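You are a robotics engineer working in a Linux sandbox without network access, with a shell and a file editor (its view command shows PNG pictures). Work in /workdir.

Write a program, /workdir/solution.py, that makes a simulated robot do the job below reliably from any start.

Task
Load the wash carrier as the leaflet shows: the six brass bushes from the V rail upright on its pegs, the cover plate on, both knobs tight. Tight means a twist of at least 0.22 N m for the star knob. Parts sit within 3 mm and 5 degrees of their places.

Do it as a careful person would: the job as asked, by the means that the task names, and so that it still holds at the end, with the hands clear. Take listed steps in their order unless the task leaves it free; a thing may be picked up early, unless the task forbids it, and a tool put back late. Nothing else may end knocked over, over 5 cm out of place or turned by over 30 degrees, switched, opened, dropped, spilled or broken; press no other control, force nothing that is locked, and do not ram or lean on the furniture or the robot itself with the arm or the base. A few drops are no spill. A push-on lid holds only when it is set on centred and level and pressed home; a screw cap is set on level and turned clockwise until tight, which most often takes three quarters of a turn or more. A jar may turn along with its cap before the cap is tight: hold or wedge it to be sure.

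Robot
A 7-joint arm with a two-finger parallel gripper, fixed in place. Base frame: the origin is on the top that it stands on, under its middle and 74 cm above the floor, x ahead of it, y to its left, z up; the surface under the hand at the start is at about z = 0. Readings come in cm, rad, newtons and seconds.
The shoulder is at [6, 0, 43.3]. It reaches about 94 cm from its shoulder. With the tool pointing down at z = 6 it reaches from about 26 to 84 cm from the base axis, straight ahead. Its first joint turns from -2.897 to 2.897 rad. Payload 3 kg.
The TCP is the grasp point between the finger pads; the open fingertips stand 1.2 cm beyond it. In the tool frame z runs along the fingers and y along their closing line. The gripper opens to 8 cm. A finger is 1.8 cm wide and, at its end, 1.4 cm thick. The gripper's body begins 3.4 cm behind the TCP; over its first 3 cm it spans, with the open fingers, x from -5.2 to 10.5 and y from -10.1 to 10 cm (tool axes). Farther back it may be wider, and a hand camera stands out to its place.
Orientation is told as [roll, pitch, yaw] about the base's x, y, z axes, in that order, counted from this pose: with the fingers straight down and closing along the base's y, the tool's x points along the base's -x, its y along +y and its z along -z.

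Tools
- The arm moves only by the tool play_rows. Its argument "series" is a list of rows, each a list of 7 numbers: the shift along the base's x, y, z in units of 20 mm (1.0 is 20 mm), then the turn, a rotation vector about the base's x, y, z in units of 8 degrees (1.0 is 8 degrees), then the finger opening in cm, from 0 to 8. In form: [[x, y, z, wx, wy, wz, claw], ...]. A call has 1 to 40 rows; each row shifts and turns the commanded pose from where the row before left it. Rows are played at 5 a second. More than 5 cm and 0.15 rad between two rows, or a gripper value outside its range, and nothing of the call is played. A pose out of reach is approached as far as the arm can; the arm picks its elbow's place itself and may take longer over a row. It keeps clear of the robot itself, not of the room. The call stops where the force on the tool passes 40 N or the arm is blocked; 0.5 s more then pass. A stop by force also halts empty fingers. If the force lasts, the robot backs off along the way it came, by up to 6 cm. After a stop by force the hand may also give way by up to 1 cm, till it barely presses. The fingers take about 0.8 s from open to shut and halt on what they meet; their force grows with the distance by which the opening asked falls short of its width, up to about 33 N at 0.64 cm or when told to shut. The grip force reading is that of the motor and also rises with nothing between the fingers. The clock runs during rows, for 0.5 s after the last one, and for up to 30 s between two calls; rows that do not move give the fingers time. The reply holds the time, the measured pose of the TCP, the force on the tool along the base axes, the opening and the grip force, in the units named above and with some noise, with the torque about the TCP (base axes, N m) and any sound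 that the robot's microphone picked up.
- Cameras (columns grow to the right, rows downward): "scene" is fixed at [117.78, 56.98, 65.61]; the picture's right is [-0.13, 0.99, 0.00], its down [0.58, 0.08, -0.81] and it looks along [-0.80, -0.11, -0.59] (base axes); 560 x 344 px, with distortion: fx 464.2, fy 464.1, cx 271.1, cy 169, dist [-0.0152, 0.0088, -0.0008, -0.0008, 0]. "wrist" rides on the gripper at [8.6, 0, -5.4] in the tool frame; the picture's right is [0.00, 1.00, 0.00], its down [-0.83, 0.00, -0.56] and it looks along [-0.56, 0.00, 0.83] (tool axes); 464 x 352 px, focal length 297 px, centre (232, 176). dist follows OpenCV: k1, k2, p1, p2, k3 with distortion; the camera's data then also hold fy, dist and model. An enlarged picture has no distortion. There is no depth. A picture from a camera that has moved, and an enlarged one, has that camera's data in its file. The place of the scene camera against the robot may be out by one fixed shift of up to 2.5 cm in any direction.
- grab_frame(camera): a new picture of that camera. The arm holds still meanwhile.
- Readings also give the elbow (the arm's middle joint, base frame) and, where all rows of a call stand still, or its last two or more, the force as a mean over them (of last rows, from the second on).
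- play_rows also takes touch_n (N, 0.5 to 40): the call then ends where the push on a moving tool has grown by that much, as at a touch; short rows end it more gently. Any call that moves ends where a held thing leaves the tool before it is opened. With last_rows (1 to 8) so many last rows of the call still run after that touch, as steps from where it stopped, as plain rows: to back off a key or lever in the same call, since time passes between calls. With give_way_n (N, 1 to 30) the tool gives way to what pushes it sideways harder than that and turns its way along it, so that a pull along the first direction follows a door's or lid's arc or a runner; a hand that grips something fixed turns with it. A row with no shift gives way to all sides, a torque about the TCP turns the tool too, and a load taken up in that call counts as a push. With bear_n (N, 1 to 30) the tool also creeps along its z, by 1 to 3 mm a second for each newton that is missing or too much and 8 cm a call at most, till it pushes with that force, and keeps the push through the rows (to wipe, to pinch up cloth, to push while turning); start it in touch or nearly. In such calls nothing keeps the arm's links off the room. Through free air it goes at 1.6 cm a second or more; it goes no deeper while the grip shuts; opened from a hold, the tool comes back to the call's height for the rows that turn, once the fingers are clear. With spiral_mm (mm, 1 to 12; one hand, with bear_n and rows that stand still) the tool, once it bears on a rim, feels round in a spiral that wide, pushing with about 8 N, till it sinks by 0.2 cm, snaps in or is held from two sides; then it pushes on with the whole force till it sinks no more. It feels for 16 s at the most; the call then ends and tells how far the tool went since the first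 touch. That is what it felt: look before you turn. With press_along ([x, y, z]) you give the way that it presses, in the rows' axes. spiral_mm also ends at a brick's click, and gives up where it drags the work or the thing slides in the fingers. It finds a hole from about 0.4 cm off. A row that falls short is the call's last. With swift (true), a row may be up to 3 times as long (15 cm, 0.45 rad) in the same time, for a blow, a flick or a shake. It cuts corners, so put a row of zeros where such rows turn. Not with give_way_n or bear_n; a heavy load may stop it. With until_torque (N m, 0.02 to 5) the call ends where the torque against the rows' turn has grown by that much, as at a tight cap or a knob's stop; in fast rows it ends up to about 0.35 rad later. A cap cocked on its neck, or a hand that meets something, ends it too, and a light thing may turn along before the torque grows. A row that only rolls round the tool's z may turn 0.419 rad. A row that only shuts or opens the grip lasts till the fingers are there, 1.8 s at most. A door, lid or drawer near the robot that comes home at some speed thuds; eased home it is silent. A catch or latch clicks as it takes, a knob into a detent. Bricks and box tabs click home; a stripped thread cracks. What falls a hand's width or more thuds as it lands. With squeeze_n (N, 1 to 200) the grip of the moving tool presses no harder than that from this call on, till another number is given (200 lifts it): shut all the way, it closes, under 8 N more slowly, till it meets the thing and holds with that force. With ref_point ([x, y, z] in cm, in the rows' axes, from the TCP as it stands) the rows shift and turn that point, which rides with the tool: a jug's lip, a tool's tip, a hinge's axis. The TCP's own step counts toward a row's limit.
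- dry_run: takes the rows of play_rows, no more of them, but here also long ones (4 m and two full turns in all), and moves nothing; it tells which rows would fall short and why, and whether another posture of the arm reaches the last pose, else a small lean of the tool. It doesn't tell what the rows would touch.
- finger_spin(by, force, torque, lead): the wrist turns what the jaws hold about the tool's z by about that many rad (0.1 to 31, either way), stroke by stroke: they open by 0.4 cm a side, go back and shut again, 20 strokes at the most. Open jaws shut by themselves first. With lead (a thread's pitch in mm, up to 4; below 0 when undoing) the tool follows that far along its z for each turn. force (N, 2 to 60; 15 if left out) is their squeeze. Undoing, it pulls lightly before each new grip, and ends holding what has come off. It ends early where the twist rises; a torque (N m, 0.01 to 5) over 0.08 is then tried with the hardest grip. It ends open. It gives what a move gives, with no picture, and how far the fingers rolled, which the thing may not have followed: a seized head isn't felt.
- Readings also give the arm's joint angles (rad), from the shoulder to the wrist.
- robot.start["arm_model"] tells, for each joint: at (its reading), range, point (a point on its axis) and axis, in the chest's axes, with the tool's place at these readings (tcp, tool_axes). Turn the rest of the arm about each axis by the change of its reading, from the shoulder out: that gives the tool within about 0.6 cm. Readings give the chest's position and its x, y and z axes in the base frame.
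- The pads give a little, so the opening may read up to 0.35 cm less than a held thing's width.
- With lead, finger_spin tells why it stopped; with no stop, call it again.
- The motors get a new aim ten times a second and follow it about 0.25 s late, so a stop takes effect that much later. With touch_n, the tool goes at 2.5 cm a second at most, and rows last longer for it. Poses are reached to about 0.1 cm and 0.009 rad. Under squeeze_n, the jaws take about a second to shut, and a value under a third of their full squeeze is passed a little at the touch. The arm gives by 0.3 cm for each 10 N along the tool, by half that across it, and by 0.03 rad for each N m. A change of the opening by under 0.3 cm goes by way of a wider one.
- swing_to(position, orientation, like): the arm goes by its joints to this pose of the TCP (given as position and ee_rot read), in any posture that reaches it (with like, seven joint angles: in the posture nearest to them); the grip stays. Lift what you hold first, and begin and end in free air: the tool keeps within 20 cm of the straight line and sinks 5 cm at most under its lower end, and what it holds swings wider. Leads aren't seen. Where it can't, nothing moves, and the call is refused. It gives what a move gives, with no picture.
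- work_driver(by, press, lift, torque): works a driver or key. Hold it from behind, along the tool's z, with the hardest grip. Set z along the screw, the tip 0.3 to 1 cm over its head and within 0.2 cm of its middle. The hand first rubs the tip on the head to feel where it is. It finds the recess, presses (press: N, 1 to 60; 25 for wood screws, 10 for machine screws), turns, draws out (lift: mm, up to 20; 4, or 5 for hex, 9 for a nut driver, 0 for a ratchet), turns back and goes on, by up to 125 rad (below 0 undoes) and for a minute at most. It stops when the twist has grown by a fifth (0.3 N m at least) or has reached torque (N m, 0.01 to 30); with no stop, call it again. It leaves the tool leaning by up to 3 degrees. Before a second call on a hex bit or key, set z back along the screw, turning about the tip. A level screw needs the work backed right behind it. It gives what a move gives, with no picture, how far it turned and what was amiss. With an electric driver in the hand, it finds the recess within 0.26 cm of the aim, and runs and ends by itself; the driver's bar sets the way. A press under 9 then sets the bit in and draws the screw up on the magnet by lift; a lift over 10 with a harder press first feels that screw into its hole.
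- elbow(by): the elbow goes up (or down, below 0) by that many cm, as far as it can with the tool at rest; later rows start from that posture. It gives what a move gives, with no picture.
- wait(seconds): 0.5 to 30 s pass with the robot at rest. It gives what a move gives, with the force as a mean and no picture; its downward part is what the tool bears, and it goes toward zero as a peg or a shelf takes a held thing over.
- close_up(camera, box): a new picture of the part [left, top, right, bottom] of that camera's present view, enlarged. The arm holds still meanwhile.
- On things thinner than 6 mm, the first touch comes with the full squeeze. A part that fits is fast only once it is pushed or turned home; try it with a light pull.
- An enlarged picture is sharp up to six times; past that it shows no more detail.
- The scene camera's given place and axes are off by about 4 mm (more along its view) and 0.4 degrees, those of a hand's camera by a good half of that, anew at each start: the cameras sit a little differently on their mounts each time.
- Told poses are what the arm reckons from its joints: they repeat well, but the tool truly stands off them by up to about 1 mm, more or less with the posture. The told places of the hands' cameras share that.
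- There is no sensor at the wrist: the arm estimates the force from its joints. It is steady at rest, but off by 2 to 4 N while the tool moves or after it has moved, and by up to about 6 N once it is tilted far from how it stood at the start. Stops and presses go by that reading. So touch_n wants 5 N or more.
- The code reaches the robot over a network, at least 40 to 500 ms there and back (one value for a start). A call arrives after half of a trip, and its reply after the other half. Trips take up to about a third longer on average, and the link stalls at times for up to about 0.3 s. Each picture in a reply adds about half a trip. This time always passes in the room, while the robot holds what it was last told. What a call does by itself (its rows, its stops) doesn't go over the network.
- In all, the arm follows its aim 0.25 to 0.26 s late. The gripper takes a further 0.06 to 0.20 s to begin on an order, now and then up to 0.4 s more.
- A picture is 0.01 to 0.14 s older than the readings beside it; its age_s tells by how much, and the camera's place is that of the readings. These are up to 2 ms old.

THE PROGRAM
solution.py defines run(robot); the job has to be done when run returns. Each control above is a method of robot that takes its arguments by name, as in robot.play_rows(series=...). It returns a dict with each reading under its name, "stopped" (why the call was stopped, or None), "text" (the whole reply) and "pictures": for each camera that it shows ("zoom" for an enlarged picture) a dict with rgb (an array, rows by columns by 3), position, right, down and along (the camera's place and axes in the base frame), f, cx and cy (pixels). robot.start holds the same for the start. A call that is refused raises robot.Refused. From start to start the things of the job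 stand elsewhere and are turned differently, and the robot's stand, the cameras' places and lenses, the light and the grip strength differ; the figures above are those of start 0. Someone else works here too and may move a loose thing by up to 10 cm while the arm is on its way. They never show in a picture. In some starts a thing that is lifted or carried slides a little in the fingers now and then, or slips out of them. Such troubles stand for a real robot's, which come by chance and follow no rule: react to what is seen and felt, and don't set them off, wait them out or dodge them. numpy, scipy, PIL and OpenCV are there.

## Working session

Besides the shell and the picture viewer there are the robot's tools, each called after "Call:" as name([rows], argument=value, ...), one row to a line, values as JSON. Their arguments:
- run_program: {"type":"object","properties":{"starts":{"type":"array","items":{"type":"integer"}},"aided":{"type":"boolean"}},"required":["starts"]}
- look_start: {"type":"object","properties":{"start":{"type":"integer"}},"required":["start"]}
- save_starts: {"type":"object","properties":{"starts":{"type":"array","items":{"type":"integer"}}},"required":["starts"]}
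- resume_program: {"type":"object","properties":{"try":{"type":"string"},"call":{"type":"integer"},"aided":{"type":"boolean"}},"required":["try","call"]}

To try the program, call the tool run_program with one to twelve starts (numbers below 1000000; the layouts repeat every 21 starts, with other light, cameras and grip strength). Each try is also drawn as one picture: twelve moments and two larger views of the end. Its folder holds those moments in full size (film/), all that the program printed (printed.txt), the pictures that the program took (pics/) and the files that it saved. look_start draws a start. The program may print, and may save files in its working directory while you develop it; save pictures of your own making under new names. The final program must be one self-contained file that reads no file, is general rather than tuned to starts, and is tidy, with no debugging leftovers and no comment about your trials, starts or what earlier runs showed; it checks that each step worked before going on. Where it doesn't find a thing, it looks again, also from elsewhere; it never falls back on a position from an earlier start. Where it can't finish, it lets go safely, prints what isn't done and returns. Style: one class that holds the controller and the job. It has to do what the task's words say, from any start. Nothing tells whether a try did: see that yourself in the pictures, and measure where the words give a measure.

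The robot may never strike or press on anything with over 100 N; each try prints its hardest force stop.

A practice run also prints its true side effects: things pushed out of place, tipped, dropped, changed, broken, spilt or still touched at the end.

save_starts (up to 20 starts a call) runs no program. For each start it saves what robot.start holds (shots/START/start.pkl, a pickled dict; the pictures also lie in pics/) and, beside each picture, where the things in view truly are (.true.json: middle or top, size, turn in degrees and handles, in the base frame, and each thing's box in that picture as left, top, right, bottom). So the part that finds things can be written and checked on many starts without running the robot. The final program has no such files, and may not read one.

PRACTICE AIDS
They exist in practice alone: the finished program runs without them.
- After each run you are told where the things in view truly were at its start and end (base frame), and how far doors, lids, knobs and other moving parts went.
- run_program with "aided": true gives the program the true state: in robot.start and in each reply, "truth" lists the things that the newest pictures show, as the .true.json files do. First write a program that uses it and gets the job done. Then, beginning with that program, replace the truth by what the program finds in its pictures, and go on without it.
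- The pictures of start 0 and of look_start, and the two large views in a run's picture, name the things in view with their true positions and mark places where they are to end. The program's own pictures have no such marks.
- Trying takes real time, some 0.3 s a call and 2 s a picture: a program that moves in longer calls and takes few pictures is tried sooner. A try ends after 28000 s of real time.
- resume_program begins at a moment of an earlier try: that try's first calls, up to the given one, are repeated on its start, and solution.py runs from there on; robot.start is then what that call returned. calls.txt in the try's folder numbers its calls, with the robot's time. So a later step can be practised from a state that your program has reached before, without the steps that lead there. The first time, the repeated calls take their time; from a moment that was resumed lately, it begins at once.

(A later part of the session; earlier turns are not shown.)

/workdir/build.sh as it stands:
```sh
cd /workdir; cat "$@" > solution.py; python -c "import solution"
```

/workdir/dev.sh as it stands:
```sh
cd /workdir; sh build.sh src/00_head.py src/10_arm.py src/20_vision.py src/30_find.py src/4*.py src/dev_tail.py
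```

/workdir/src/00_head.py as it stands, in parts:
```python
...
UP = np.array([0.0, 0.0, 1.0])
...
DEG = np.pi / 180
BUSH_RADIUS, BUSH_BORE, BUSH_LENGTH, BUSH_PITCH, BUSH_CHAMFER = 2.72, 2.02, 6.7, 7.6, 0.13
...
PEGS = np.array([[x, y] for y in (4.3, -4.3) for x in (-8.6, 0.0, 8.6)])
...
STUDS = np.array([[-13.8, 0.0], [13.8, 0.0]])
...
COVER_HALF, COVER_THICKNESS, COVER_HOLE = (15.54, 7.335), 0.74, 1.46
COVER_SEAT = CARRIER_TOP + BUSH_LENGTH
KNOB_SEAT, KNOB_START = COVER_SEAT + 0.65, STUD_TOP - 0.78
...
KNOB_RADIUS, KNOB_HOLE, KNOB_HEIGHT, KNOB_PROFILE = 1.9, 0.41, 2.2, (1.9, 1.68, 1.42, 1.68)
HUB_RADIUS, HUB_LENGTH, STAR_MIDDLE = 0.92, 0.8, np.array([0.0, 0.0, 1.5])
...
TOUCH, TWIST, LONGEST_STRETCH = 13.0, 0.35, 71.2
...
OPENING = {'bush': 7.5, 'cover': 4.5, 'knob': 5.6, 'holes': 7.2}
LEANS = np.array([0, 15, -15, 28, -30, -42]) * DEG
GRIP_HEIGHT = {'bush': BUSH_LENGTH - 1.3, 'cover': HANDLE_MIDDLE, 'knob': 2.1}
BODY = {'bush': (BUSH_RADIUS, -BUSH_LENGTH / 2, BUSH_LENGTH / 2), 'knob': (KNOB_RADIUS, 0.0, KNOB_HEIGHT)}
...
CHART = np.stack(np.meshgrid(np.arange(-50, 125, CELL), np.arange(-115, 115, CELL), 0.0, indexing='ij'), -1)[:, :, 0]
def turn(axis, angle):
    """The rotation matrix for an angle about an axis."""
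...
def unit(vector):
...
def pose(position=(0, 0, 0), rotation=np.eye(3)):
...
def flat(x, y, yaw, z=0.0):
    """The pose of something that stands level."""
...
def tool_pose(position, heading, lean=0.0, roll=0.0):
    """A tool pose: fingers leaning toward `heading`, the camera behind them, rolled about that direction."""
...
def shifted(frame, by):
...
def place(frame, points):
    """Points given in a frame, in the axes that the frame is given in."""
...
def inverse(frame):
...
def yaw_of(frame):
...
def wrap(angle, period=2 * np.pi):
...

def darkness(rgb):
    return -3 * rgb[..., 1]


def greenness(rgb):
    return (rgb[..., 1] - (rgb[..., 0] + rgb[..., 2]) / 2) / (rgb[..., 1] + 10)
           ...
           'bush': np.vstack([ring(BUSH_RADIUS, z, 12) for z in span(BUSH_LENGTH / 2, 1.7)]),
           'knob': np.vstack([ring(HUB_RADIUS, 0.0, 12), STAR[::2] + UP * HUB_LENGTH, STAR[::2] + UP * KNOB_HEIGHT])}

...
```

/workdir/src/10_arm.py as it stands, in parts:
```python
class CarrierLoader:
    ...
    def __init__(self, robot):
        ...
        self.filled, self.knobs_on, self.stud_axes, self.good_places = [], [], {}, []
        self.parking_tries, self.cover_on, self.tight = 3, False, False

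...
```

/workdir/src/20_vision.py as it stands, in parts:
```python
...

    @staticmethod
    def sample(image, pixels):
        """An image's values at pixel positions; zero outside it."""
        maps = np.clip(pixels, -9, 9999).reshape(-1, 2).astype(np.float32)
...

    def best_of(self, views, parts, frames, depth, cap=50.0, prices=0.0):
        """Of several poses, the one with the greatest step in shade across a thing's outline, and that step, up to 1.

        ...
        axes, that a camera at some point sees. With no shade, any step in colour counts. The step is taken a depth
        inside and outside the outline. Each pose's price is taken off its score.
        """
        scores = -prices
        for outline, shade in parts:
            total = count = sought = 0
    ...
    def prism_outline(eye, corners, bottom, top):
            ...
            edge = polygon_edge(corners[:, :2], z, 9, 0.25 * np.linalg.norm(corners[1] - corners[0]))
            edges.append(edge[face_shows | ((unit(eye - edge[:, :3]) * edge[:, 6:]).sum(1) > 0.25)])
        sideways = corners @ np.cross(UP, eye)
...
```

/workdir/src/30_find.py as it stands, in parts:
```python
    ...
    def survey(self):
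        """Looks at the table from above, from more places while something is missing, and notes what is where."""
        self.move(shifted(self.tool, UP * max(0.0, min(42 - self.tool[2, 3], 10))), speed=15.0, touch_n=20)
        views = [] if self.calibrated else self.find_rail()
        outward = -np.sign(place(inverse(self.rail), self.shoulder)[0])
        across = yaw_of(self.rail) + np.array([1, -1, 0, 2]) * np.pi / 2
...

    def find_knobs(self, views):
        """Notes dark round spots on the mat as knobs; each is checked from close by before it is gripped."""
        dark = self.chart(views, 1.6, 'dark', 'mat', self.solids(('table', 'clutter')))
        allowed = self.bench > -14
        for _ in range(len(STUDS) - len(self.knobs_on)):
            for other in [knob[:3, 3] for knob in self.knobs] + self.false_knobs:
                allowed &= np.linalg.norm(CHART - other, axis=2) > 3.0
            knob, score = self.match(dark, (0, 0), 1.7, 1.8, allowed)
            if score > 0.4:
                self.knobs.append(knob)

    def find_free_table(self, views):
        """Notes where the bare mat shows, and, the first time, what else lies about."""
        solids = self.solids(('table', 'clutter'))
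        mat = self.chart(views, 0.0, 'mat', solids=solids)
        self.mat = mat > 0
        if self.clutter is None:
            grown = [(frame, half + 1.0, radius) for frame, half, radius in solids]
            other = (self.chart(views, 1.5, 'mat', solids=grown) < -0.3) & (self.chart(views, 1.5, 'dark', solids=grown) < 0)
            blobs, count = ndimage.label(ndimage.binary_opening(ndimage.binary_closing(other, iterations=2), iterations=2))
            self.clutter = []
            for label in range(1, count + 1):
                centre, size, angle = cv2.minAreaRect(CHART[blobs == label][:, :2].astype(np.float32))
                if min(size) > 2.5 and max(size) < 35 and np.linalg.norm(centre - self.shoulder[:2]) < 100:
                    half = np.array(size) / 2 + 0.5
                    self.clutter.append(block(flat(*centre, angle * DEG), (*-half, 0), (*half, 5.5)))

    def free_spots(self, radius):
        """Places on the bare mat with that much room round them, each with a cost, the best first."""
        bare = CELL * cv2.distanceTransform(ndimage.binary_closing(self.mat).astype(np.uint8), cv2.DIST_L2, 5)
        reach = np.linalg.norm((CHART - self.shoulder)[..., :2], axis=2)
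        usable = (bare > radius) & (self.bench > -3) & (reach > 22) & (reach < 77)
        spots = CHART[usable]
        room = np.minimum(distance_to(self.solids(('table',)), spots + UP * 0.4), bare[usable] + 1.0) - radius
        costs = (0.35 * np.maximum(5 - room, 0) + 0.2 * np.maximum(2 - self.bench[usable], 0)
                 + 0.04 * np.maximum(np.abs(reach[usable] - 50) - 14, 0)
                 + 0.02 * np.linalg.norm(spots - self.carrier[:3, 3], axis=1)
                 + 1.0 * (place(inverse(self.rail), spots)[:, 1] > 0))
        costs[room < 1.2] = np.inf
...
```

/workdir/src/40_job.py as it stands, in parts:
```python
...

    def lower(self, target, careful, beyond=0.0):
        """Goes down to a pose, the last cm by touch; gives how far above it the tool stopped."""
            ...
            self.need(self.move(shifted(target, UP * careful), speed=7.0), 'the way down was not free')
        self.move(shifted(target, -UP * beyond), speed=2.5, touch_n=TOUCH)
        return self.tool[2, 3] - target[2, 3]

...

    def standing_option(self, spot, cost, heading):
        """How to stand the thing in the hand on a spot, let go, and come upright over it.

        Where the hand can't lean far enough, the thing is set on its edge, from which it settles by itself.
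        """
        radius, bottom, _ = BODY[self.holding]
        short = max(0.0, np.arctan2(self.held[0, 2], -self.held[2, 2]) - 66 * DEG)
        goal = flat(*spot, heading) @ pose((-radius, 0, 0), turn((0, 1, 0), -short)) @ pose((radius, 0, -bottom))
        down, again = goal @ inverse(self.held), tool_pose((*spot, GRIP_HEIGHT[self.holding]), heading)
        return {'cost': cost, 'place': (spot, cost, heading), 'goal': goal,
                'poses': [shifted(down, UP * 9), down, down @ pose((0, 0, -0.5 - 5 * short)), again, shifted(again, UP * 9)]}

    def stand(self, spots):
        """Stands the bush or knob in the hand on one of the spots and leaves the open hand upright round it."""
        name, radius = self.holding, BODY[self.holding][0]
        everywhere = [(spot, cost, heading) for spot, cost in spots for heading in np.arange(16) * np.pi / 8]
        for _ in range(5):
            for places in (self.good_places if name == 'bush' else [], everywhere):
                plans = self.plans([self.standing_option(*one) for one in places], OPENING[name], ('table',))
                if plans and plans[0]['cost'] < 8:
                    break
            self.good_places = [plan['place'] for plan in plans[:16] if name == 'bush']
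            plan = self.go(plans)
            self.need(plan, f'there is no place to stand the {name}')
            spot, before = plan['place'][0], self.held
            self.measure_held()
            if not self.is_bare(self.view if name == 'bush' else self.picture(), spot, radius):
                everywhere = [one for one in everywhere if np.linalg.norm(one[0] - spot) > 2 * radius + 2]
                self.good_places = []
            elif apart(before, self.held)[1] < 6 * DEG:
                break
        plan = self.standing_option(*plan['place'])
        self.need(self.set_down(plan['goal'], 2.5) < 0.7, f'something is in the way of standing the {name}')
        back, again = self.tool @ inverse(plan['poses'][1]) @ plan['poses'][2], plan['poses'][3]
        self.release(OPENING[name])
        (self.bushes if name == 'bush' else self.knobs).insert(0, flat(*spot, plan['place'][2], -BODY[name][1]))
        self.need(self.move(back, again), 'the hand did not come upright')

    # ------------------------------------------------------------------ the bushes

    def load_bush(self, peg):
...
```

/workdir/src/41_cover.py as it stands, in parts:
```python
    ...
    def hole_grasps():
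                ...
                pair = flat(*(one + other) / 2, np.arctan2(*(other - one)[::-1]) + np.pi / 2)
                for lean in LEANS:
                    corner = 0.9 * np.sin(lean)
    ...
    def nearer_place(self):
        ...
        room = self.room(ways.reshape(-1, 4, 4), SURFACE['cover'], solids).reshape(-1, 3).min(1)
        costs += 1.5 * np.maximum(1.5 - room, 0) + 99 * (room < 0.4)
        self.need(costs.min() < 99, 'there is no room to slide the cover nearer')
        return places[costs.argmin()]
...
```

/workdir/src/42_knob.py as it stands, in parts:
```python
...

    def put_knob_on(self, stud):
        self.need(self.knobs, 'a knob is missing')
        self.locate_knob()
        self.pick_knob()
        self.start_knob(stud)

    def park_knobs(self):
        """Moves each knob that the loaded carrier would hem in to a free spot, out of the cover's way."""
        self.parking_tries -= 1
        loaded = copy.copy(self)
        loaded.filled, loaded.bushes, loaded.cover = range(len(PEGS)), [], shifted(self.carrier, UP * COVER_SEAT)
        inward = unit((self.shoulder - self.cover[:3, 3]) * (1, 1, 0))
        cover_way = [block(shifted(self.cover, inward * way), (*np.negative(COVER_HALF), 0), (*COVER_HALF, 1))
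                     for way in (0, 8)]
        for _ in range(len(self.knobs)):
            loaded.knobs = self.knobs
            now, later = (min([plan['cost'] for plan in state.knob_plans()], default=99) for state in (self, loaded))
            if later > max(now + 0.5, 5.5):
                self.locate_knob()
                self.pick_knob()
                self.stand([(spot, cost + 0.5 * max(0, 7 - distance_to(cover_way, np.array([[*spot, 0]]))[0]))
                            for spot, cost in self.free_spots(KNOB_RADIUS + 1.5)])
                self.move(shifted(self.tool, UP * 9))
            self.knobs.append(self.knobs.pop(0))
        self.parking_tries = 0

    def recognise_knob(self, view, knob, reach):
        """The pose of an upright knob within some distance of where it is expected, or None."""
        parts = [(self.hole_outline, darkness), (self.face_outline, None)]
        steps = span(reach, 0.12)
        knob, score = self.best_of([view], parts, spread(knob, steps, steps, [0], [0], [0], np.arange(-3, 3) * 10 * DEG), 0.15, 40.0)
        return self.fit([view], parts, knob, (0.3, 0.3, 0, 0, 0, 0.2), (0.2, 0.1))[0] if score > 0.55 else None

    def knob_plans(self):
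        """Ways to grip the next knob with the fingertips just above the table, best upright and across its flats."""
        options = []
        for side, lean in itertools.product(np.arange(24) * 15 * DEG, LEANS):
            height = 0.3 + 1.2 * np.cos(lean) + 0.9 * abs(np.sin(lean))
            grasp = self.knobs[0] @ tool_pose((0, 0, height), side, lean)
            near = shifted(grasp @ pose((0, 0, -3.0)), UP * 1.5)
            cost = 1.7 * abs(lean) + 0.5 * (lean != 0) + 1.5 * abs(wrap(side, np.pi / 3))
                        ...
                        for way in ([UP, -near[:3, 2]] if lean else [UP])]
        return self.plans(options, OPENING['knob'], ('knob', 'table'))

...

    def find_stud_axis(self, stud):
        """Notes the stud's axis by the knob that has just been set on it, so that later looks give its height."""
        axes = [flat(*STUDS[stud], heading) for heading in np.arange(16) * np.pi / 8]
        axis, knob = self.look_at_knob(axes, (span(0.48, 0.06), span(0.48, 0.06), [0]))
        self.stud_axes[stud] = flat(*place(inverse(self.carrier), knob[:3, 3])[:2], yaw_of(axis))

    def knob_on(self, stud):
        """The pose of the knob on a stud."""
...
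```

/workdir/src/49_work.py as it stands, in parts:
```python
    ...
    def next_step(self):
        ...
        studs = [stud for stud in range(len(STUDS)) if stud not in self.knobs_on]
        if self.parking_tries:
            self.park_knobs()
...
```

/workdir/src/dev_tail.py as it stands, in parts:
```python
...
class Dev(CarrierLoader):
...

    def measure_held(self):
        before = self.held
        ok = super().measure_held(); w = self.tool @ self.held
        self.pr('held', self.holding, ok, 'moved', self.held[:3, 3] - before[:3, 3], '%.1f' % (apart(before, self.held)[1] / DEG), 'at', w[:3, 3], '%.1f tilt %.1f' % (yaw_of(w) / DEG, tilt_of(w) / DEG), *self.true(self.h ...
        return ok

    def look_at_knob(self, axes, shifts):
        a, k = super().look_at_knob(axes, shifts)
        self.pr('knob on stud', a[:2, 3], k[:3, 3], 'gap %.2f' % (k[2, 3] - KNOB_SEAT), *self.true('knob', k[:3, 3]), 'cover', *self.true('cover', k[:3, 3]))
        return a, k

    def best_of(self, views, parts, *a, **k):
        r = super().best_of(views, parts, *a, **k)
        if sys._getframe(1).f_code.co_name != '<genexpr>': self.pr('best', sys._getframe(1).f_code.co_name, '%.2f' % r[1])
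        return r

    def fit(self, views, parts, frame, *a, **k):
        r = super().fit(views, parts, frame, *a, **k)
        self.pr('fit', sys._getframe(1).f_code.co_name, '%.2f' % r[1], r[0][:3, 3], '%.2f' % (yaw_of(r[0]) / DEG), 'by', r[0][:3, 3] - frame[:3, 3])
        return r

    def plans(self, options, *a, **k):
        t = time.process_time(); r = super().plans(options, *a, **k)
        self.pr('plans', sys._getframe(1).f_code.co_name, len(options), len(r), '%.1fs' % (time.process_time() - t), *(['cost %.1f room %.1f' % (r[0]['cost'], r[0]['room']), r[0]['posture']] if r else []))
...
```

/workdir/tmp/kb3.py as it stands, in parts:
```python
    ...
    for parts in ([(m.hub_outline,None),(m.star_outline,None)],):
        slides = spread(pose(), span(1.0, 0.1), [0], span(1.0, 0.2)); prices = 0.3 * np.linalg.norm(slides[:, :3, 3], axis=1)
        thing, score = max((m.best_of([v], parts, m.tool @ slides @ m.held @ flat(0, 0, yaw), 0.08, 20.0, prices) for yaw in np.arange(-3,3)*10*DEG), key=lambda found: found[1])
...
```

View /workdir/tmp/s.png

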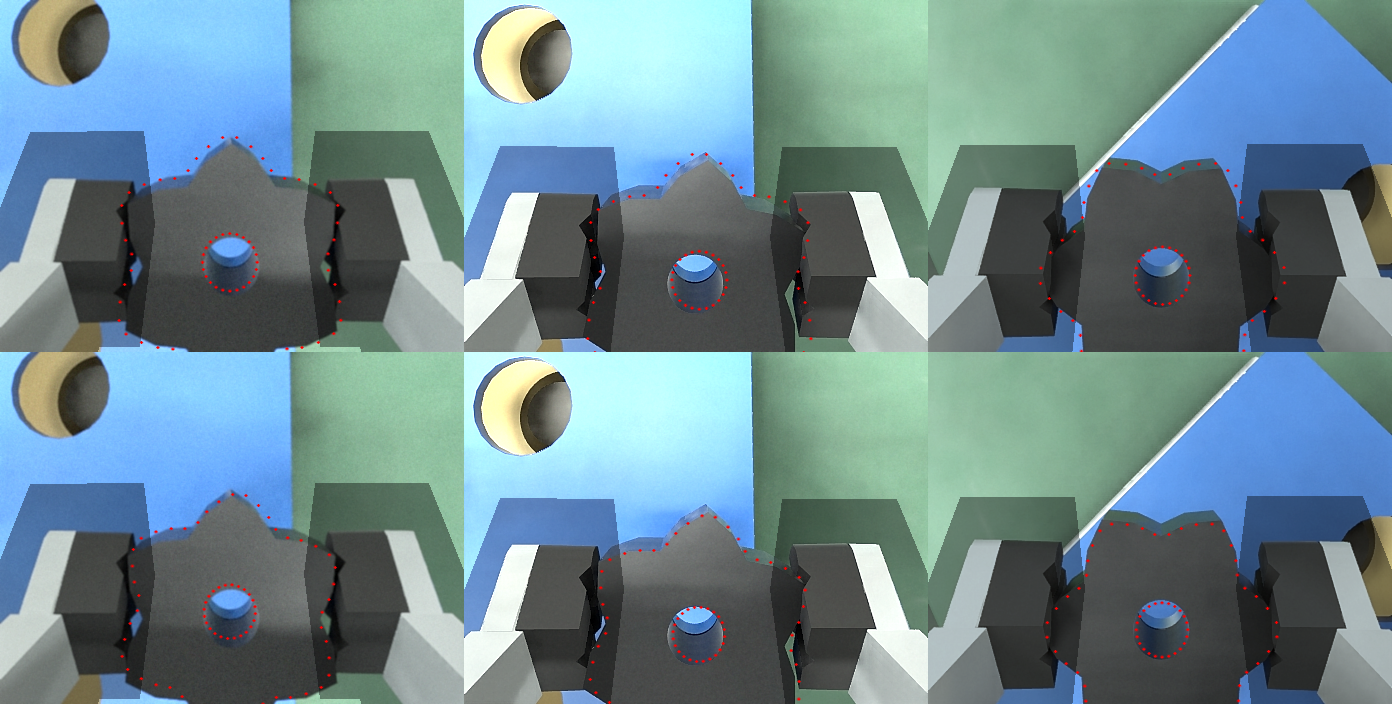

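```bash
cd /workdir && sed -i 's/.sum(1) > 0.25)\])/.sum(1) > 0.1)])/' src/20_vision.py && sh dev.sh && sed -i 's/span(1.0, 0.1), \[0\], span(1.0, 0.2)/span(1.0, 0.1), [0], span(1.0, 0.1)/' tmp/kb3.py && python tmp/kb3.py held
```

```text
21 256  lean   0 | 0.79 0.92 [-0.05  0.03 -0.18]
22 253  lean  -0 | 0.89 0.85 [ 0.04  0.   -0.16]
24 36 c lean  30 | 0.86 0.92 [ 0.03 -0.   -0.17]
24 251  lean   0 | 0.96 0.95 [-0.    0.06 -0.13]
24 272  lean  42 | 0.76 0.76 [ 0.37 -0.04 -0.37]
26 228  lean  30 | 0.74 0.94 [ 0.1  -0.05 -0.18]
26 249  lean  42 | 0.69 0.95 [ 0.13 -0.01 -0.12]
27 252  lean  42 | 0.88 0.84 [ 0.01  0.16 -0.18]
27 274  lean  16 | 0.79 0.95 [-0.01 -0.03 -0.17]
28 35 c lean  30 | 0.76 0.92 [ 0.07 -0.   -0.22]
28 298  lean  30 | 0.79 0.94 [ 0.08 -0.02 -0.19]
28 320  lean  -0 | 0.76 0.94 [ 0.04  0.06 -0.17]
30 227  lean  30 | 0.76 0.82 [-0.01 -0.11 -0.15]
30 249  lean  15 | 0.80 0.95 [-0.11 -0.   -0.11]
32 36 c lean  30 | 0.84 0.95 [-0.04  0.12 -0.21]
32 269  lean -15 | 0.94 0.99 [-0.04  0.06 -0.2 ]
32 290  lean  42 | 0.79 0.95 [ 0.11  0.04 -0.17]
38 248  lean  30 | 0.92 0.90 [ 0.09  0.02 -0.13]
38 270  lean  15 | 0.79 0.80 [ 0.04 -0.   -0.18]
40 265  lean  42 | 0.73 0.78 [ 0.23  0.05 -0.21]
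```

```bash
cd /workdir && python - <<'E'
def sub(f,a,b,n=1):
    s=open(f).read(); assert s.count(a)>=1,(f,a); open(f,'w').write(s.replace(a,b) if n==0 else s.replace(a,b,n))
def cut(f,a,b,new):
    s=open(f).read(); i=s.index(a); j=s.index(b,i) if b else len(s); open(f,'w').write(s[:i]+new+s[j:])
H,A,V,F,J,C,K,W=['src/'+n+'.py' for n in '00_head 10_arm 20_vision 30_find 40_job 41_cover 42_knob 49_work'.split()]
sub(H,"""           'knob': np.vstack([ring(HUB_RADIUS, 0.0, 12), STAR[::2] + UP * HUB_LENGTH, STAR[::2] + UP * KNOB_HEIGHT])}""",
"""           'knob': np.vstack([ring(HUB_RADIUS, 0.0, 12), ring(1.8, HUB_LENGTH, 12), ring(1.8, KNOB_HEIGHT, 12)])}""")
sub(H,"LEANS = np.array([0, 15, -15, 28, -30, -42]) * DEG\n","LEANS = np.array([0, 8, -8, 16, -16, 23, -23, 30, -30, -36, -42, -47]) * DEG\nMOST_LEAN = {'bush': 66 * DEG, 'knob': 46 * DEG}\n")
sub(C,"for lean in LEANS:","for lean in np.array([0, 15, -15, 28, -30, -42]) * DEG:")
cut(V,"\n    @staticmethod\n    def hole_outline",None,'''
    def knob_parts(self):
        return [(self.hub_outline, None), (self.star_outline, None)]
''')
cut(J,"    def measure_held","    def lower",'''    def measure_held(self):
        """Corrects by a picture where the thing sits between the pads, if it is recognised."""
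        if self.holding == 'knob':
            parts, doubt = self.knob_parts(), (0.2, 0.03, 0.15, 0, 0, 0.2)
            view = self.close_up(place(self.tool @ self.held, STAR_MIDDLE), 3.0)
            across_sight = unit(np.cross((0, 1, 0), self.camera_on_tool[:3, 3]))
            slides = np.array([pose(across_sight * way) for way in span(1.0, 0.04)])
            guesses = [slides @ self.held @ flat(0, 0, yaw) for yaw in span(30, 5) * DEG]
        else:
            wall = (self.flank_outline, None) if abs(self.held[2, 2]) > 0.93 else (self.bore_outline, blueness)
            parts, doubt = {'bush': ([(self.rim_outline, shine), wall], (0.3, 0.03, 0.3, 0.01, 0.1, 0)),
                            'cover': ([(self.cover_outline, blueness)], (0.3, 0.05, 0.3, 0.03, 0.1, 0.02))}[self.holding]
            view, slides = self.picture(), spread(pose(), span(1.0, 0.1), [0], span(1.0, 0.2))
            guesses = [pose(rotation=turn((0, 1, 0), pitch)) @ slides @ self.held for pitch in span(0.5, 0.05)]
        thing, score = max((self.best_of([view], parts, self.tool @ frames, 0.11, 20.0) for frames in guesses),
                           key=lambda found: found[1])
        thing, share = self.fit([view], parts, thing, doubt, (0.15, 0.1))
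        if self.holding == 'knob':
            thing = thing @ flat(0, 0, -yaw_of(inverse(self.tool @ self.held) @ thing))
        if score > 0.4 and share > 0.3:
            self.hold(inverse(self.tool) @ thing)

''')
sub(V,"def best_of(self, views, parts, frames, depth, cap=50.0, prices=0.0):","def best_of(self, views, parts, frames, depth, cap=50.0):")
sub(V," outside the outline. Each pose's price is taken off its score.\n"," outside the outline.\n")
sub(V,"scores = -prices\n","scores = 0.0\n")
sub(J,"0.11, 20.0)","0.12, 20.0)")
sub('src/dev_tail.py',"ok = super().measure_held(); w","super().measure_held(); ok = self.held is not before; w")
cut(J,"    def standing_option","    # ------------------------------------------------------------------ the bushes",'''    def standing_option(self, spot, cost, heading):
        """How to stand the thing in the hand on a spot and let go; round a bush the hand then comes upright.

        Where the hand can't lean far enough, the thing is set on its edge, from which it settles by itself.
        """
        radius, lean = BODY[self.holding][0], np.arctan2(self.held[0, 2], -self.held[2, 2])
        short = lean - np.clip(lean, -29 * DEG, MOST_LEAN[self.holding])
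        goal = resting(self.holding, flat(*spot, heading) @ pose((-radius, 0, 0), turn((0, 1, 0), -short))
                       @ pose((radius, 0, -BODY[self.holding][1])))
        down = goal @ inverse(self.held)
        if self.holding == 'bush':
            away = [down @ pose((0, 0, -0.5 - 5 * abs(short))), tool_pose((*spot, GRIP_HEIGHT['bush']), heading)]
        else:
            away = [down @ pose((0, 0, -3))]
        return {'cost': cost, 'place': (spot, cost, heading), 'goal': goal,
                'poses': [shifted(down, UP * 9), down, *away, shifted(away[-1], UP * 9)]}

    def stand(self, spots):
        """Stands the bush or knob in the hand on one of the spots, as upright as it can, and lets go."""
        name, radius = self.holding, BODY[self.holding][0]
        everywhere = [(spot, cost, heading) for spot, cost in spots for heading in np.arange(16) * np.pi / 8]
        for _ in range(5):
            for places in (self.good_places if name == 'bush' else [], everywhere):
                plans = self.plans([self.standing_option(*one) for one in places], OPENING[name], ('table',))
                if plans and plans[0]['cost'] < 8:
                    break
            self.good_places = [plan['place'] for plan in plans[:16] if name == 'bush']
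            plan = self.go(plans)
            self.need(plan, f'there is no place to stand the {name}')
            spot, before = plan['place'][0], self.held
            self.measure_held()
            if not self.is_bare(self.view if name == 'bush' else self.picture(), spot, radius):
                everywhere = [one for one in everywhere if np.linalg.norm(one[0] - spot) > 2 * radius + 2]
                self.good_places = []
            elif apart(before, self.held)[1] < 6 * DEG:
                break
        plan = self.standing_option(*plan['place'])
        self.need(self.set_down(plan['goal'], 2.5) < 0.7, f'something is in the way of standing the {name}')
        back = self.tool @ inverse(plan['poses'][1]) @ plan['poses'][2]
        self.release(OPENING[name])
        if name == 'bush':
            self.bushes.insert(0, flat(*spot, plan['place'][2], BUSH_LENGTH / 2))
            self.need(self.move(back, plan['poses'][3]), 'the hand did not come upright')
        else:
            self.knobs.insert(0, plan['goal'])
            self.move(back, plan['poses'][3], speed=6.0)

''')
sub(J,"""        self.move(shifted(target, -UP * beyond), speed=2.5, touch_n=TOUCH)
""","""        self.move(shifted(target, -UP * beyond), speed=speed, touch_n=TOUCH)
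""")
sub(J,"def lower(self, target, careful, beyond=0.0):","def lower(self, target, careful, beyond=0.0, speed=2.5):")
cut(K,"    def put_knob_on","    def look_at_knob",'''    def put_knob_on(self, stud):
        """Puts the next knob on a stud; one that has fallen over is first stood upright on the table."""
        self.need(self.knobs, 'a knob is missing')
        for _ in range(5):
            self.locate_knob()
            upright = tilt_of(self.knobs[0]) < 20 * DEG
            self.pick_knob()
            if upright:
                return self.start_knob(stud)
            self.stand(self.knob_spots())
        raise RuntimeError('a knob does not come to stand upright')

    def knob_spots(self):
        """Free spots for a knob, best out of the cover's way."""
        inward = unit((self.shoulder - self.cover[:3, 3]) * (1, 1, 0))
        cover_way = [block(shifted(self.cover, inward * way), (*np.negative(COVER_HALF), 0), (*COVER_HALF, 1))
                     for way in (0, 8)]
        return [(spot, cost + 0.5 * max(0, 7 - distance_to(cover_way, np.array([[*spot, 0]]))[0]))
                for spot, cost in self.free_spots(KNOB_RADIUS + 1.5)]

    def park_knobs(self):
        """Moves each knob that the loaded carrier would hem in to a free spot."""
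        self.parking_tries[len(self.filled)] -= 1
        loaded = copy.copy(self)
        loaded.filled, loaded.knobs_on = range(len(PEGS)), range(len(STUDS))
        loaded.bushes, loaded.cover = [], shifted(self.carrier, UP * COVER_SEAT)
        for _ in range(len(self.knobs)):
            loaded.knobs = self.knobs
            later = min([plan['cost'] for plan in loaded.knob_plans(0.7)], default=99)
            if later > 5.0 and min([plan['cost'] for plan in self.knob_plans(0.3)], default=99) < later - 0.5:
                self.locate_knob()
                self.pick_knob()
                self.stand(self.knob_spots())
            self.knobs.append(self.knobs.pop(0))
        self.parking_tries[len(self.filled)] = 0

    def recognise_knob(self, view, guesses, reach):
        """Finds a knob that rests about as in one of the guesses; gives its pose and how well it fits, up to 1."""
        shifts, parts = spread(pose(), span(reach, 0.15), span(reach, 0.15)), self.knob_parts()
        knob, score = max((self.best_of([view], parts, shifts @ guess, 0.15, 25.0) for guess in guesses),
                          key=lambda found: found[1])
        floor, tipping = place(knob, SURFACE['knob'])[:, 2].min(), 0.08 * (abs(knob[2, 2]) < 0.9)
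        knob, share = self.fit([view], parts, knob, (0.2, 0.2, 0.1, tipping, tipping, 0.2), (0.2, 0.12, 0.08),
                               self.solids(('table', 'knob')))
        sight = place(knob, STAR_MIDDLE) - self.eye(view)[:3, 3]
        return shifted(knob, sight / sight[2] * (resting('knob', knob, floor) - knob)[2, 3]), (score + share) / 2

    def locate_knob(self):
        """Finds from close by, if need be from a second place, where and on which side the next knob rests."""
        middle = place(self.knobs[0], STAR_MIDDLE)
        floor = (COVER_SEAT + COVER_THICKNESS) * (middle[2] > COVER_SEAT)
        rests = [[resting('knob', flat(*middle[:2], heading * DEG) @ pose(rotation=turn((0, 1, 0), tilt * DEG))
                          @ flat(0, 0, spin * DEG, -STAR_MIDDLE[2]), floor)
                  for heading in (range(0, 360, 15) if tilt % 180 else range(0, 30, 10)) for spin in (0, 30)]
                 for tilt in (0, 45, 90, 180)]
        for distance in (24, 34):
            if self.look_from(middle, distance, slants=np.array([0, 15, 30, 42]) * DEG):
                view = self.close_up(middle, 4.5)
                knob, quality = max((self.recognise_knob(view, guesses, 2.0) for guesses in rests),
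                                    key=lambda found: found[1] + 0.08 * (found[0][2, 2] < -0.9))
                if quality > 0.72:
                    self.knobs[0] = knob
                    return
        self.false_knobs.append(self.knobs.pop(0)[:3, 3])
        raise RuntimeError('what looked like a knob is none, or has been moved')

    def knob_plans(self, least=0.15):
        """Ways to grip the next knob with the fingertips just above what it rests on.

        An upright knob is best gripped upright and across its flats, any other with a lean that helps to right it.
        """
        knob, tilt = self.knobs[0], tilt_of(self.knobs[0])
        foot = np.r_[place(knob, STAR_MIDDLE)[:2], place(knob, SURFACE['knob'])[:, 2].min()]
        if abs(knob[2, 2]) > 0.9:
            headings = yaw_of(knob) + np.arange(36) * 10 * DEG
        else:
            headings = np.arctan2(knob[1, 2], knob[0, 2]) + np.array([0, 8, -8, 180, 188, 172]) * DEG
        grasps = []
        for heading, lean, aside in itertools.product(headings, LEANS, (0, 0.5, -0.5)):
            height = 0.3 + 1.2 * np.cos(lean) + 0.9 * abs(np.sin(lean))
            grasp = flat(*foot[:2], heading, foot[2]) @ tool_pose((aside, 0, height), 0, lean)
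            needed = np.arctan2(*(knob[:3, 2] @ grasp[:3, :3] * (1, 0, -1))[::2])
            if tilt < 20 * DEG:
                cost = 1.7 * abs(lean) + 0.5 * (lean != 0) + 1.5 * abs(wrap(heading - yaw_of(knob), np.pi / 3))
            else:
                cost = 12 * abs(needed - np.clip(needed, -29 * DEG, MOST_LEAN['knob'])) + abs(knob[:3, 2] @ grasp[:3, 1])
            grasps.append((grasp, cost + 3 * abs(aside)))
        room = self.room([grasp for grasp, _ in grasps], self.hand_body[::3], self.solids(('knob',)))
        grasps = sorted((one for one, gap in zip(grasps, room) if gap > least), key=lambda one: one[1])
        options = []
        for grasp, cost in grasps[:250]:
            back = -grasp[:3, 2]
            for first, second in ((back * 3 + UP * 1.5, UP), (UP * 4.5, UP), (back * 4.5, back), (back * (5, 5, 2), UP)):
                near = shifted(grasp, first)
                options.append({'cost': cost, 'poses': [shifted(near, second * 9), near, grasp]})
        return self.plans(options, OPENING['knob'], ('knob', 'table', 'plate' * (foot[2] > 1)), least=least)

    def pick_knob(self):
        """Lifts the next knob."""
        self.open_to(OPENING['knob'])
        plan = self.go(self.knob_plans(), 12)
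        self.need(plan, 'the next knob is out of reach')
        above, near, grasp = plan['poses']
        self.need(self.move(near, speed=6.0, touch_n=20), 'the way down to the knob was not free')
        knob, quality = self.recognise_knob(self.close_up(place(self.knobs[0], STAR_MIDDLE), 3.4), self.knobs[:1], 1.0)
        if quality > 0.6:
            grasp = shifted(grasp, (knob - self.knobs[0])[:3, 3] * (1, 1, 0))
            self.move(grasp, speed=2.5, touch_n=TOUCH)
            if apart(self.tool, grasp)[0] < 0.5:
                self.take('knob', knob[:3, 3], knob[:3, 2])
                self.knobs.pop(0)
        self.move(near, above, speed=6.0)
        self.need(self.holding, 'the knob could not be gripped')

    def start_knob(self, stud):
        """Sets the knob in the hand on a stud, down to the start of the thread, lets go and checks that it stays."""
        starts = [self.carrier @ flat(*STUDS[stud], heading, KNOB_START) for heading in np.arange(16) * np.pi / 8]
        options = [{'cost': 0, 'start': start,
                    'poses': [shifted(start, UP * rise) @ inverse(self.held) for rise in (5, 0)]} for start in starts]
        plan = self.go(self.plans(options, OPENING['knob'], ('plate',)))
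        self.need(plan, 'the stud is out of reach')
        for search_mm in (3, 5, 7):
            self.measure_held()
            if self.lower(plan['start'] @ inverse(self.held), 1.6, 0.45, 1.2) > 0.35:
                self.press_home(10, search_mm)
            if abs((self.tool @ self.held)[2, 3] - KNOB_START) < 0.35:
                self.release(OPENING['knob'])
                self.move(shifted(self.tool, UP * 5))
                return self.note_knob_on(stud)
            self.move(shifted(self.tool, UP * 5))
        raise RuntimeError('the knob does not go onto its stud')

''')
sub(K,"""        parts = [(self.hole_outline, darkness), (self.face_outline, None)]
        knob, score = self.best_of([view], parts, spread(knob, *shifts, [0], [0], np.arange(-6, 6) * 5 * DEG), 0.1, 30)
        self.need(score > 0.5, 'the knob does not show on its stud')
        doubt = [0.5 * np.ptp(values) for values in shifts] + [0, 0, 0.2]
        return plan['axis'], self.fit([view], parts, knob, doubt, (0.15, 0.08))[0]
""","""        parts, doubt = self.knob_parts(), [0.5 * np.ptp(values) for values in shifts] + [0, 0, 0.2]
        knob, _ = self.best_of([view], parts, spread(knob, *shifts, [0], [0], np.arange(-6, 6) * 5 * DEG), 0.1, 30)
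        knob, share = self.fit([view], parts, knob, doubt, (0.15, 0.08))
        self.need(share > 0.6, 'the knob does not show on its stud')
        return plan['axis'], knob
""")
sub(K,'''    def find_stud_axis(self, stud):
        """Notes the stud's axis by the knob that has just been set on it, so that later looks give its height."""''','''    def note_knob_on(self, stud):
        """Checks that a knob has come onto a stud, and notes the stud's axis by it: later looks then give its height."""''')
sub(K,"""knob[:3, 3])[:2], yaw_of(axis))
""","""knob[:3, 3])[:2], yaw_of(axis))
        self.knobs_on.append(stud)
""")
sub(A,"self.parking_tries, self.cover_on, self.tight = 3, False, False","self.parking_tries, self.cover_on, self.tight = {0: 3, len(PEGS): 3}, False, False")
sub(W,"if self.parking_tries:","if self.parking_tries.get(len(self.filled)) and not self.cover_on:")
sub(H,'''def darkness(rgb):
    return -3 * rgb[..., 1]


''','')
E
grep -n "darkness\|BODY\[" src/*.py | cut -c1-150; sed -n 1,26p src/30_find.py
```

```text
src/40_job.py:62:        outside = self.uncovered(view, [] if self.held is None else [post(self.tool @ self.held, (0, 0), *BODY[self.holding])])
src/40_job.py:72:        radius, lean = BODY[self.holding][0], np.arctan2(self.held[0, 2], -self.held[2, 2])
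src/40_job.py:75:                       @ pose((radius, 0, -BODY[self.holding][1])))
src/40_job.py:86:        name, radius = self.holding, BODY[self.holding][0]
src/40_job.py:189:        self.need(self.fit_carrier([self.view], hidden_by=[post(self.tool @ self.held, (0, 0), *BODY['bush'])])
src/49_work.py:52:            self.stand(self.free_spots(BODY[self.holding][0]))
    # ------------------------------------------------------------------ finding things

    def find_rail(self):
        """Looks round from close to the robot for the carrier and the row of bushes beside it.

        The rail's y points away from the carrier.
        """
        offset = self.tool[:3, 3] - self.shoulder
        bearings = np.arctan2(offset[1], offset[0]) + np.array([0, -0.9, 0.9, -1.8, 1.8, -2.7, 2.7])
        views = []
        for bearing in bearings[np.abs(bearings) < 2.3]:
            around = flat(*self.shoulder[:2], bearing)
            options = [{'cost': 0.3 * (radius - 25), 'poses': [around @ tool_pose((radius, 0, 52), 0, -8 * DEG)]}
                       for radius in (25, 28, 31)]
            if self.go(self.plans(options, self.opening)):
                views.append(self.balance(self.picture()))
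            if len(views) < 3:
                continue
            carrier, carrier_score = self.match(self.chart(views, CARRIER_TOP, 'white', 'mat'), CARRIER_HALF, 0, 2.5)
            row, row_score = self.match(self.chart(views, RAIL_AXIS_HEIGHT, 'brass'), (3 * BUSH_PITCH - 0.5, 2.4), 0, 3,
                                        np.linalg.norm(CHART - carrier[:3, 3], axis=2) < 35)
            if row_score > 0.4 and carrier_score > 0.5:
                self.rail = row if place(inverse(row), carrier[:3, 3])[1] < 0 else row @ flat(0, 0, np.pi)
                return views
        raise RuntimeError('the rail and the carrier were not found')
```

```bash
cd /workdir && cat > ed.py <<'E'
def sub(f,a,b,n=1):
    s=open(f).read(); assert s.count(a)>=1,(f,a); open(f,'w').write(s.replace(a,b) if n==0 else s.replace(a,b,n))
def cut(f,a,b,new):
    s=open(f).read(); i=s.index(a); j=s.index(b,i) if b else len(s); open(f,'w').write(s[:i]+new+s[j:])
H,A,V,F,J,C,K,W=['/workdir/src/'+n+'.py' for n in '00_head 10_arm 20_vision 30_find 40_job 41_cover 42_knob 49_work'.split()]
E
python - <<'E'
from ed import *
sub(K,"('knob', 'table', 'plate' * (foot[2] > 1))","('knob', 'table')")
cut(F,"        offset = self.tool[:3, 3] - self.shoulder\n        bearings","            carrier, carrier_score",'''        own = np.arctan2(*(self.tool[:2, 3] - self.shoulder[:2])[::-1])
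        views = []
        for bearing, radius, height in ((own, 31, 52), (own / 2, 28, 46), (-np.sign(own) * 0.3, 28, 46)):
            around = flat(*self.shoulder[:2], bearing)
            for side in np.sign(wrap(self.heading(self.tool) - bearing) + 1e-6) * np.array([1, 0, -1]):
                if self.move(around @ tool_pose((radius, 0, height), side * 80 * DEG), speed=15.0, spin=0.7, touch_n=None):
                    views.append(self.balance(self.picture()))
            if not views:
                continue
''')
sub(F,", spin=0.7, touch_n=None)",", spin=0.7)")
sub(F,"""        self.move(shifted(self.tool, UP * max(0.0, min(42 - self.tool[2, 3], 10))), speed=15.0, touch_n=20)
        views = [] if self.calibrated else self.find_rail()
""","""        self.move(shifted(self.tool, UP * np.clip(42 - self.tool[2, 3], 0, 10)), speed=8.0)
        views = [] if self.calibrated else self.find_rail()
""")
cut(F,"    def find_knobs","    def free_spots",'''    def find_knobs(self, views):
        """Notes dark round spots on the mat or the seated cover as knobs; each is checked later from close by."""
        levels = [(0.0, self.chart(views, 1.6, 'dark', 'mat', self.solids(('table', 'clutter'))), self.bench > -14)]
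        if self.cover_on:
            top = COVER_SEAT + COVER_THICKNESS
            above = self.solids(('stand', 'table', 'clutter', 'rail', 'carrier', 'loaded', 'plate'))
            levels.append((top, self.chart(views, top + 1.6, 'dark', 'blue', above),
                           np.all(np.abs(place(inverse(self.cover), CHART))[..., :2] < COVER_HALF, 2)))
        for _ in range(len(STUDS) - len(self.knobs_on)):
            found = []
            for floor, dark, allowed in levels:
                for other in [knob[:3, 3] for knob in self.knobs] + self.false_knobs:
                    allowed &= np.linalg.norm(CHART + UP * floor - other, axis=2) > 3.0
                knob, score = self.match(dark, (0, 0), 1.7, 1.8, allowed)
                found.append((shifted(knob, UP * floor), score))
            knob, score = max(found, key=lambda one: one[1])
            if score > 0.35:
                self.knobs.append(knob)

    def find_free_table(self, views):
        """Notes where the bare mat shows, and, the first time, what else lies about."""
        solids = self.solids(('table', 'clutter'))
        self.mat = self.chart(views, 0.0, 'mat', solids=solids) > 0
        if self.clutter is not None:
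            return
        grown = [(frame, half + 1.0, radius) for frame, half, radius in solids]
        other = (self.chart(views, 1.5, 'mat', solids=grown) < -0.3) & (self.chart(views, 1.5, 'dark', solids=grown) < 0)
        blobs, count = ndimage.label(ndimage.binary_opening(ndimage.binary_closing(other, iterations=2), iterations=2))
        taken = np.vstack([place(frame, SURFACE['cover']) for frame in (self.cover, self.carrier)])
        self.clutter = []
        for label in range(1, count + 1):
            centre, size, angle = cv2.minAreaRect(CHART[blobs == label][:, :2].astype(np.float32))
            half = np.array(size) / 2 + 0.5
            box = block(flat(*centre, angle * DEG), (*-half, 0), (*half, 5.5))
            if min(size) > 2.5 and max(size) < 35 and distance_to([box], taken).min() > 1.0:
                self.clutter.append(box)

''')
sub(K,"""        self.need(self.knobs, 'a knob is missing')
""","""        self.need(self.knobs, 'a knob is missing')
        for other, place_of_stud in enumerate(STUDS):
            if np.linalg.norm(place(inverse(self.carrier), self.knobs[0][:3, 3]) - (*place_of_stud, KNOB_START)) < 1.3:
                self.knobs.pop(0)
                return self.note_knob_on(other)
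""")
sub(C,"""        costs += 1.5 * np.maximum(1.5 - room, 0) + 99 * (room < 0.4)
""","""        least = min(0.4, self.room([self.cover], SURFACE['cover'], solids)[0] - 0.05)
        costs += 1.5 * np.maximum(1.5 - room, 0) + 99 * (room < least)
""")
E
sh dev.sh; cat > tmp/a.py <<'E'
import sys; sys.path.insert(0,'.'); sys.path.insert(0,'tmp')
from mc import *
part=int(sys.argv[1]); bad=0; ts=[]
for i,p,yaw in cases()[part::2]:
    l=final(i,p,yaw); t=time.time(); P=l.knob_plans(); ts.append(time.time()-t)
    if not P: bad+=1; print(i,p)
print(bad,np.mean(ts),np.max(ts))
E
export OMP_NUM_THREADS=1 OPENBLAS_NUM_THREADS=1; (python tmp/a.py 0 > tmp/mc0.txt & python tmp/a.py 1 > tmp/mc1.txt; wait); cat tmp/mc0.txt tmp/mc1.txt; python tmp/p.py
```

```text
3 [13.63 -5.83  0.  ]
16 [13.74 -5.38  0.  ]
16 [26.3 -5.2  0. ]
19 [15.63  1.26  0.  ]
4 5.047045692017204 10.651990413665771
16 [15.62  1.77  0.  ]
16 [16.03 -2.66  0.  ]
19 [13.99  6.19  0.  ]
3 5.212367622475875 9.926850318908691
Still running in the background as job /tmp/bash_jobs.1000/fac5606cfb82 (pid 7551).
```

```bash
cd /workdir && tail -21 /tmp/bash_jobs.1000/fac5606cfb82/stdout; cat > tmp/a.py <<'E'
import sys; sys.path.insert(0,'.'); sys.path.insert(0,'tmp')
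from mc import *
import cProfile,pstats
l=final(*cases()[20]); cProfile.run('P=l.knob_plans()','tmp/prof'); pstats.Stats('tmp/prof').sort_stats('cumtime').print_stats(12)
E
OMP_NUM_THREADS=1 python tmp/a.py | tail -18 | cut -c1-140
```

```text
3 5.212367622475875 9.926850318908691
0  | 120 [(1.7, 0, 1.8, -1.5)] | 60 [(1.7, 0, 1.5, -1.5)]  || | 59 [(3.0, 16, 1.6, -0.6)] | 60 [(4.5, 23, 0.6, 0.0)]  || [ 7.77 99.  ]
1  | 57 [(2.6, 42, 0.7, -0.9)] | 60 [(2.6, 16, 0.8, -1.2)]  || | 42 [(1.8, 23, 1.3, -0.4)] | 47 [(2.5, 23, 1.1, -0.5)]  || [10.57 99.  ]
2  | 101 [(4.7, 16, 0.7, 0.6)] | 90 [(6.4, 8, 0.3, 2.4)]  || [ 9.35 99.  ]
3  | 46 [(2.0, 30, 1.7, 0.5)] | 53 [(3.3, 47, 0.8, 0.5)]  || | 44 [(3.8, 23, 0.8, 0.4)] | 0 []  || [ 9. 99.]
4  | 60 [(1.9, 16, 2.0, -0.4)] | 60 [(1.9, 16, 2.0, -0.4)]  || | 120 [(1.7, 0, 1.2, -1.5)] | 58 [(2.9, 23, 1.3, 1.5)]  || [12. 99.]
5  | 26 [(4.1, 0, 1.2, 2.2)] | 68 [(3.5, 0, 1.2, -2.2)]  || | 58 [(1.8, 36, 1.4, 0.5)] | 57 [(2.4, 30, 1.0, -0.3)]  || [ 9.6 99. ]
6  | 120 [(1.6, 0, 1.3, -1.4)] | 113 [(1.8, 36, 1.0, 0.8)]  || | 60 [(1.8, 23, 2.4, -0.9)] | 120 [(1.7, 16, 1.4, -0.5)]  || [12. 99.]
7  | 91 [(3.0, 0, 1.4, -2.1)] | 120 [(5.0, 0, 0.7, 2.1)]  || | 64 [(2.1, 0, 1.5, -1.8)] | 86 [(6.3, 16, 0.7, 2.1)]  || [ 9.26 99.  ]
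8  | 180 [(2.0, 8, 1.5, -0.8)] | 60 [(2.1, 23, 1.4, 1.4)]  || | 60 [(1.9, 16, 1.4, 0.5)] | 60 [(1.9, 16, 1.4, 0.5)]  || [12. 99.]
9  | 120 [(1.7, 16, 2.2, 1.0)] | 60 [(1.7, 30, 1.6, 1.0)]  || | 108 [(2.9, 36, 1.9, -1.1)] | 158 [(2.9, 36, 1.9, -1.1)]  || [ 9.18 99.  ]
10  | 120 [(1.3, 0, 1.7, -1.4)] | 120 [(1.3, 0, 1.7, -1.4)]  || | 93 [(1.7, 30, 1.4, 0.4)] | 44 [(2.9, 30, 1.3, -0.3)]  || [11.08 99.  ]
11  | 55 [(2.3, 23, 1.7, 0.6)] | 46 [(4.1, 0, 0.9, 2.1)]  || | 120 [(1.8, 0, 1.6, 1.5)] | 60 [(2.0, 23, 1.3, 1.0)]  || [ 8.28 99.  ]
12  | 87 [(2.0, 23, 2.3, 0.3)] | 50 [(2.0, 23, 1.5, 0.3)]  || | 19 [(3.9, 36, 0.8, -0.5)] | 34 [(2.4, 42, 1.2, -0.5)]  || [12.01 99.  ]
13  | 191 [(2.2, 23, 1.9, 0.7)] | 178 [(2.2, 23, 2.2, 0.7)]  || | 120 [(2.0, 16, 2.1, -0.4)] | 56 [(2.0, 16, 1.4, -0.8)]  || [ 9.31 99.  ]
14  | 196 [(2.1, 30, 2.0, 0.8)] | 134 [(3.0, 0, 1.7, -2.1)]  || | 88 [(1.9, 36, 2.1, 0.2)] | 45 [(2.0, 30, 1.7, 0.3)]  || [12.09 99.  ]
15  | 180 [(1.9, 0, 3.8, -1.7)] | 120 [(1.9, 0, 3.2, -1.7)]  || | 40 [(2.4, 42, 1.1, -0.4)] | 41 [(2.4, 42, 1.1, -0.4)]  || [12.01 99.  ]
16  | 60 [(2.4, 23, 1.0, 1.3)] | 60 [(3.3, 0, 1.4, 0.3)]  || | 93 [(5.6, 8, 1.2, 2.1)] | 0 []  || [ 6.07 99.  ]
17  | 119 [(2.1, 16, 1.4, -0.9)] | 180 [(3.5, 8, 1.4, 2.2)]  || [10.23 99.  ]
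18  | 48 [(2.5, 0, 0.8, -1.8)] | 38 [(6.1, 23, 1.3, 2.5)]  || | 120 [(1.6, 0, 2.6, -1.7)] | 120 [(1.7, 16, 1.6, 1.2)]  || [ 8.8 99. ]
19  | 54 [(2.5, 23, 0.6, -0.5)] | 60 [(1.7, 8, 0.8, -0.7)]  || | 25 [(4.6, 30, 0.8, 0.6)] | 43 [(3.5, 36, 1.0, 0.5)]  || [ 7.14 99.  ]
   Ordered by: cumulative time
   List reduced from 178 to 12 due to restriction <12>

   ncalls  tottime  percall  cumtime  percall filename:lineno(function)
        1    0.000    0.000    3.236    3.236 {built-in method builtins.exec}
        1    0.000    0.000    3.236    3.236 <string>:1(<module>)
        1    0.019    0.019    3.236    3.236 /workdir/solution.py:1617(knob_plans)
        1    0.005    0.005    2.876    2.876 /workdir/solution.py:433(plans)
        4    0.063    0.016    2.522    0.630 /workdir/solution.py:396(room)
      311    2.447    0.008    2.467    0.008 /workdir/solution.py:152(distance_to)
     4176    0.105    0.000    0.315    0.000 /workdir/solution.py:110(between)
        8    0.045    0.006    0.259    0.032 /workdir/solution.py:307(solve)
      125    0.070    0.001    0.116    0.001 /workdir/solution.py:292(chain)
     5184    0.028    0.000    0.062    0.000 /workdir/solution.py:49(turn)
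     1296    0.006    0.000    0.057    0.000 /workdir/solution.py:70(tool_pose)
```

```bash
cd /workdir && cat > dev_main.py <<'E'
def pretend(m, fake):
    m.knobs[0] = fake
    m.recognise_knob = lambda v, g, r: (g[0], 1.0); m.measure_held = lambda: None
    sd = m.set_down; m.set_down = lambda g, c: min(sd(g, c), 0)
    try:
        m.pick_knob(); m.stand(m.knob_spots())
    finally:
        del m.recognise_knob, m.measure_held, m.set_down
def about_middle(k, R):
    c = place(k, STAR_MIDDLE); return resting('knob', pose(c) @ pose(rotation=R) @ pose(-c) @ k)
def look(m):
    m.locate_knob(); k = m.knobs[0]
    print('  seen tilt %.0f' % (tilt_of(k) / DEG), place(k, (0, 0, 1.1)), *m.true('knob', k[:3, 3]))
def right(m):
    for _ in range(5):
        look(m)
        if tilt_of(m.knobs[0]) < 20 * DEG: return
        m.pick_knob(); m.stand(m.knob_spots())
m.survey()
m.knobs.sort(key=lambda k: -np.linalg.norm(k[:2, 3]))
look(m); m.pick_knob(); m.stand(m.knob_spots()); look(m)
for case in ('45', '90', '180'):
    print('case', case, '%.0fs' % m.reply['time'])
    try:
        k = m.knobs[0]; ax = np.cross(UP, unit((k[:3, 3] - m.shoulder) * (1, 1, 0)))
        pretend(m, about_middle(k, turn(turn(UP, 1.0) @ ax, (47 if case == '45' else 88) * DEG)))
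        if case == '180':
            look(m); k = m.knobs[0]
            pretend(m, about_middle(k, turn(UP, np.pi)))
        right(m)
    except RuntimeError as e:
        print('  setback', e); m.let_go(); m.survey(); m.knobs.sort(key=lambda k: -np.linalg.norm(k[:2, 3])); right(m)
E
sh dev.sh; python -c "import solution"
```

```text
(no output)
```

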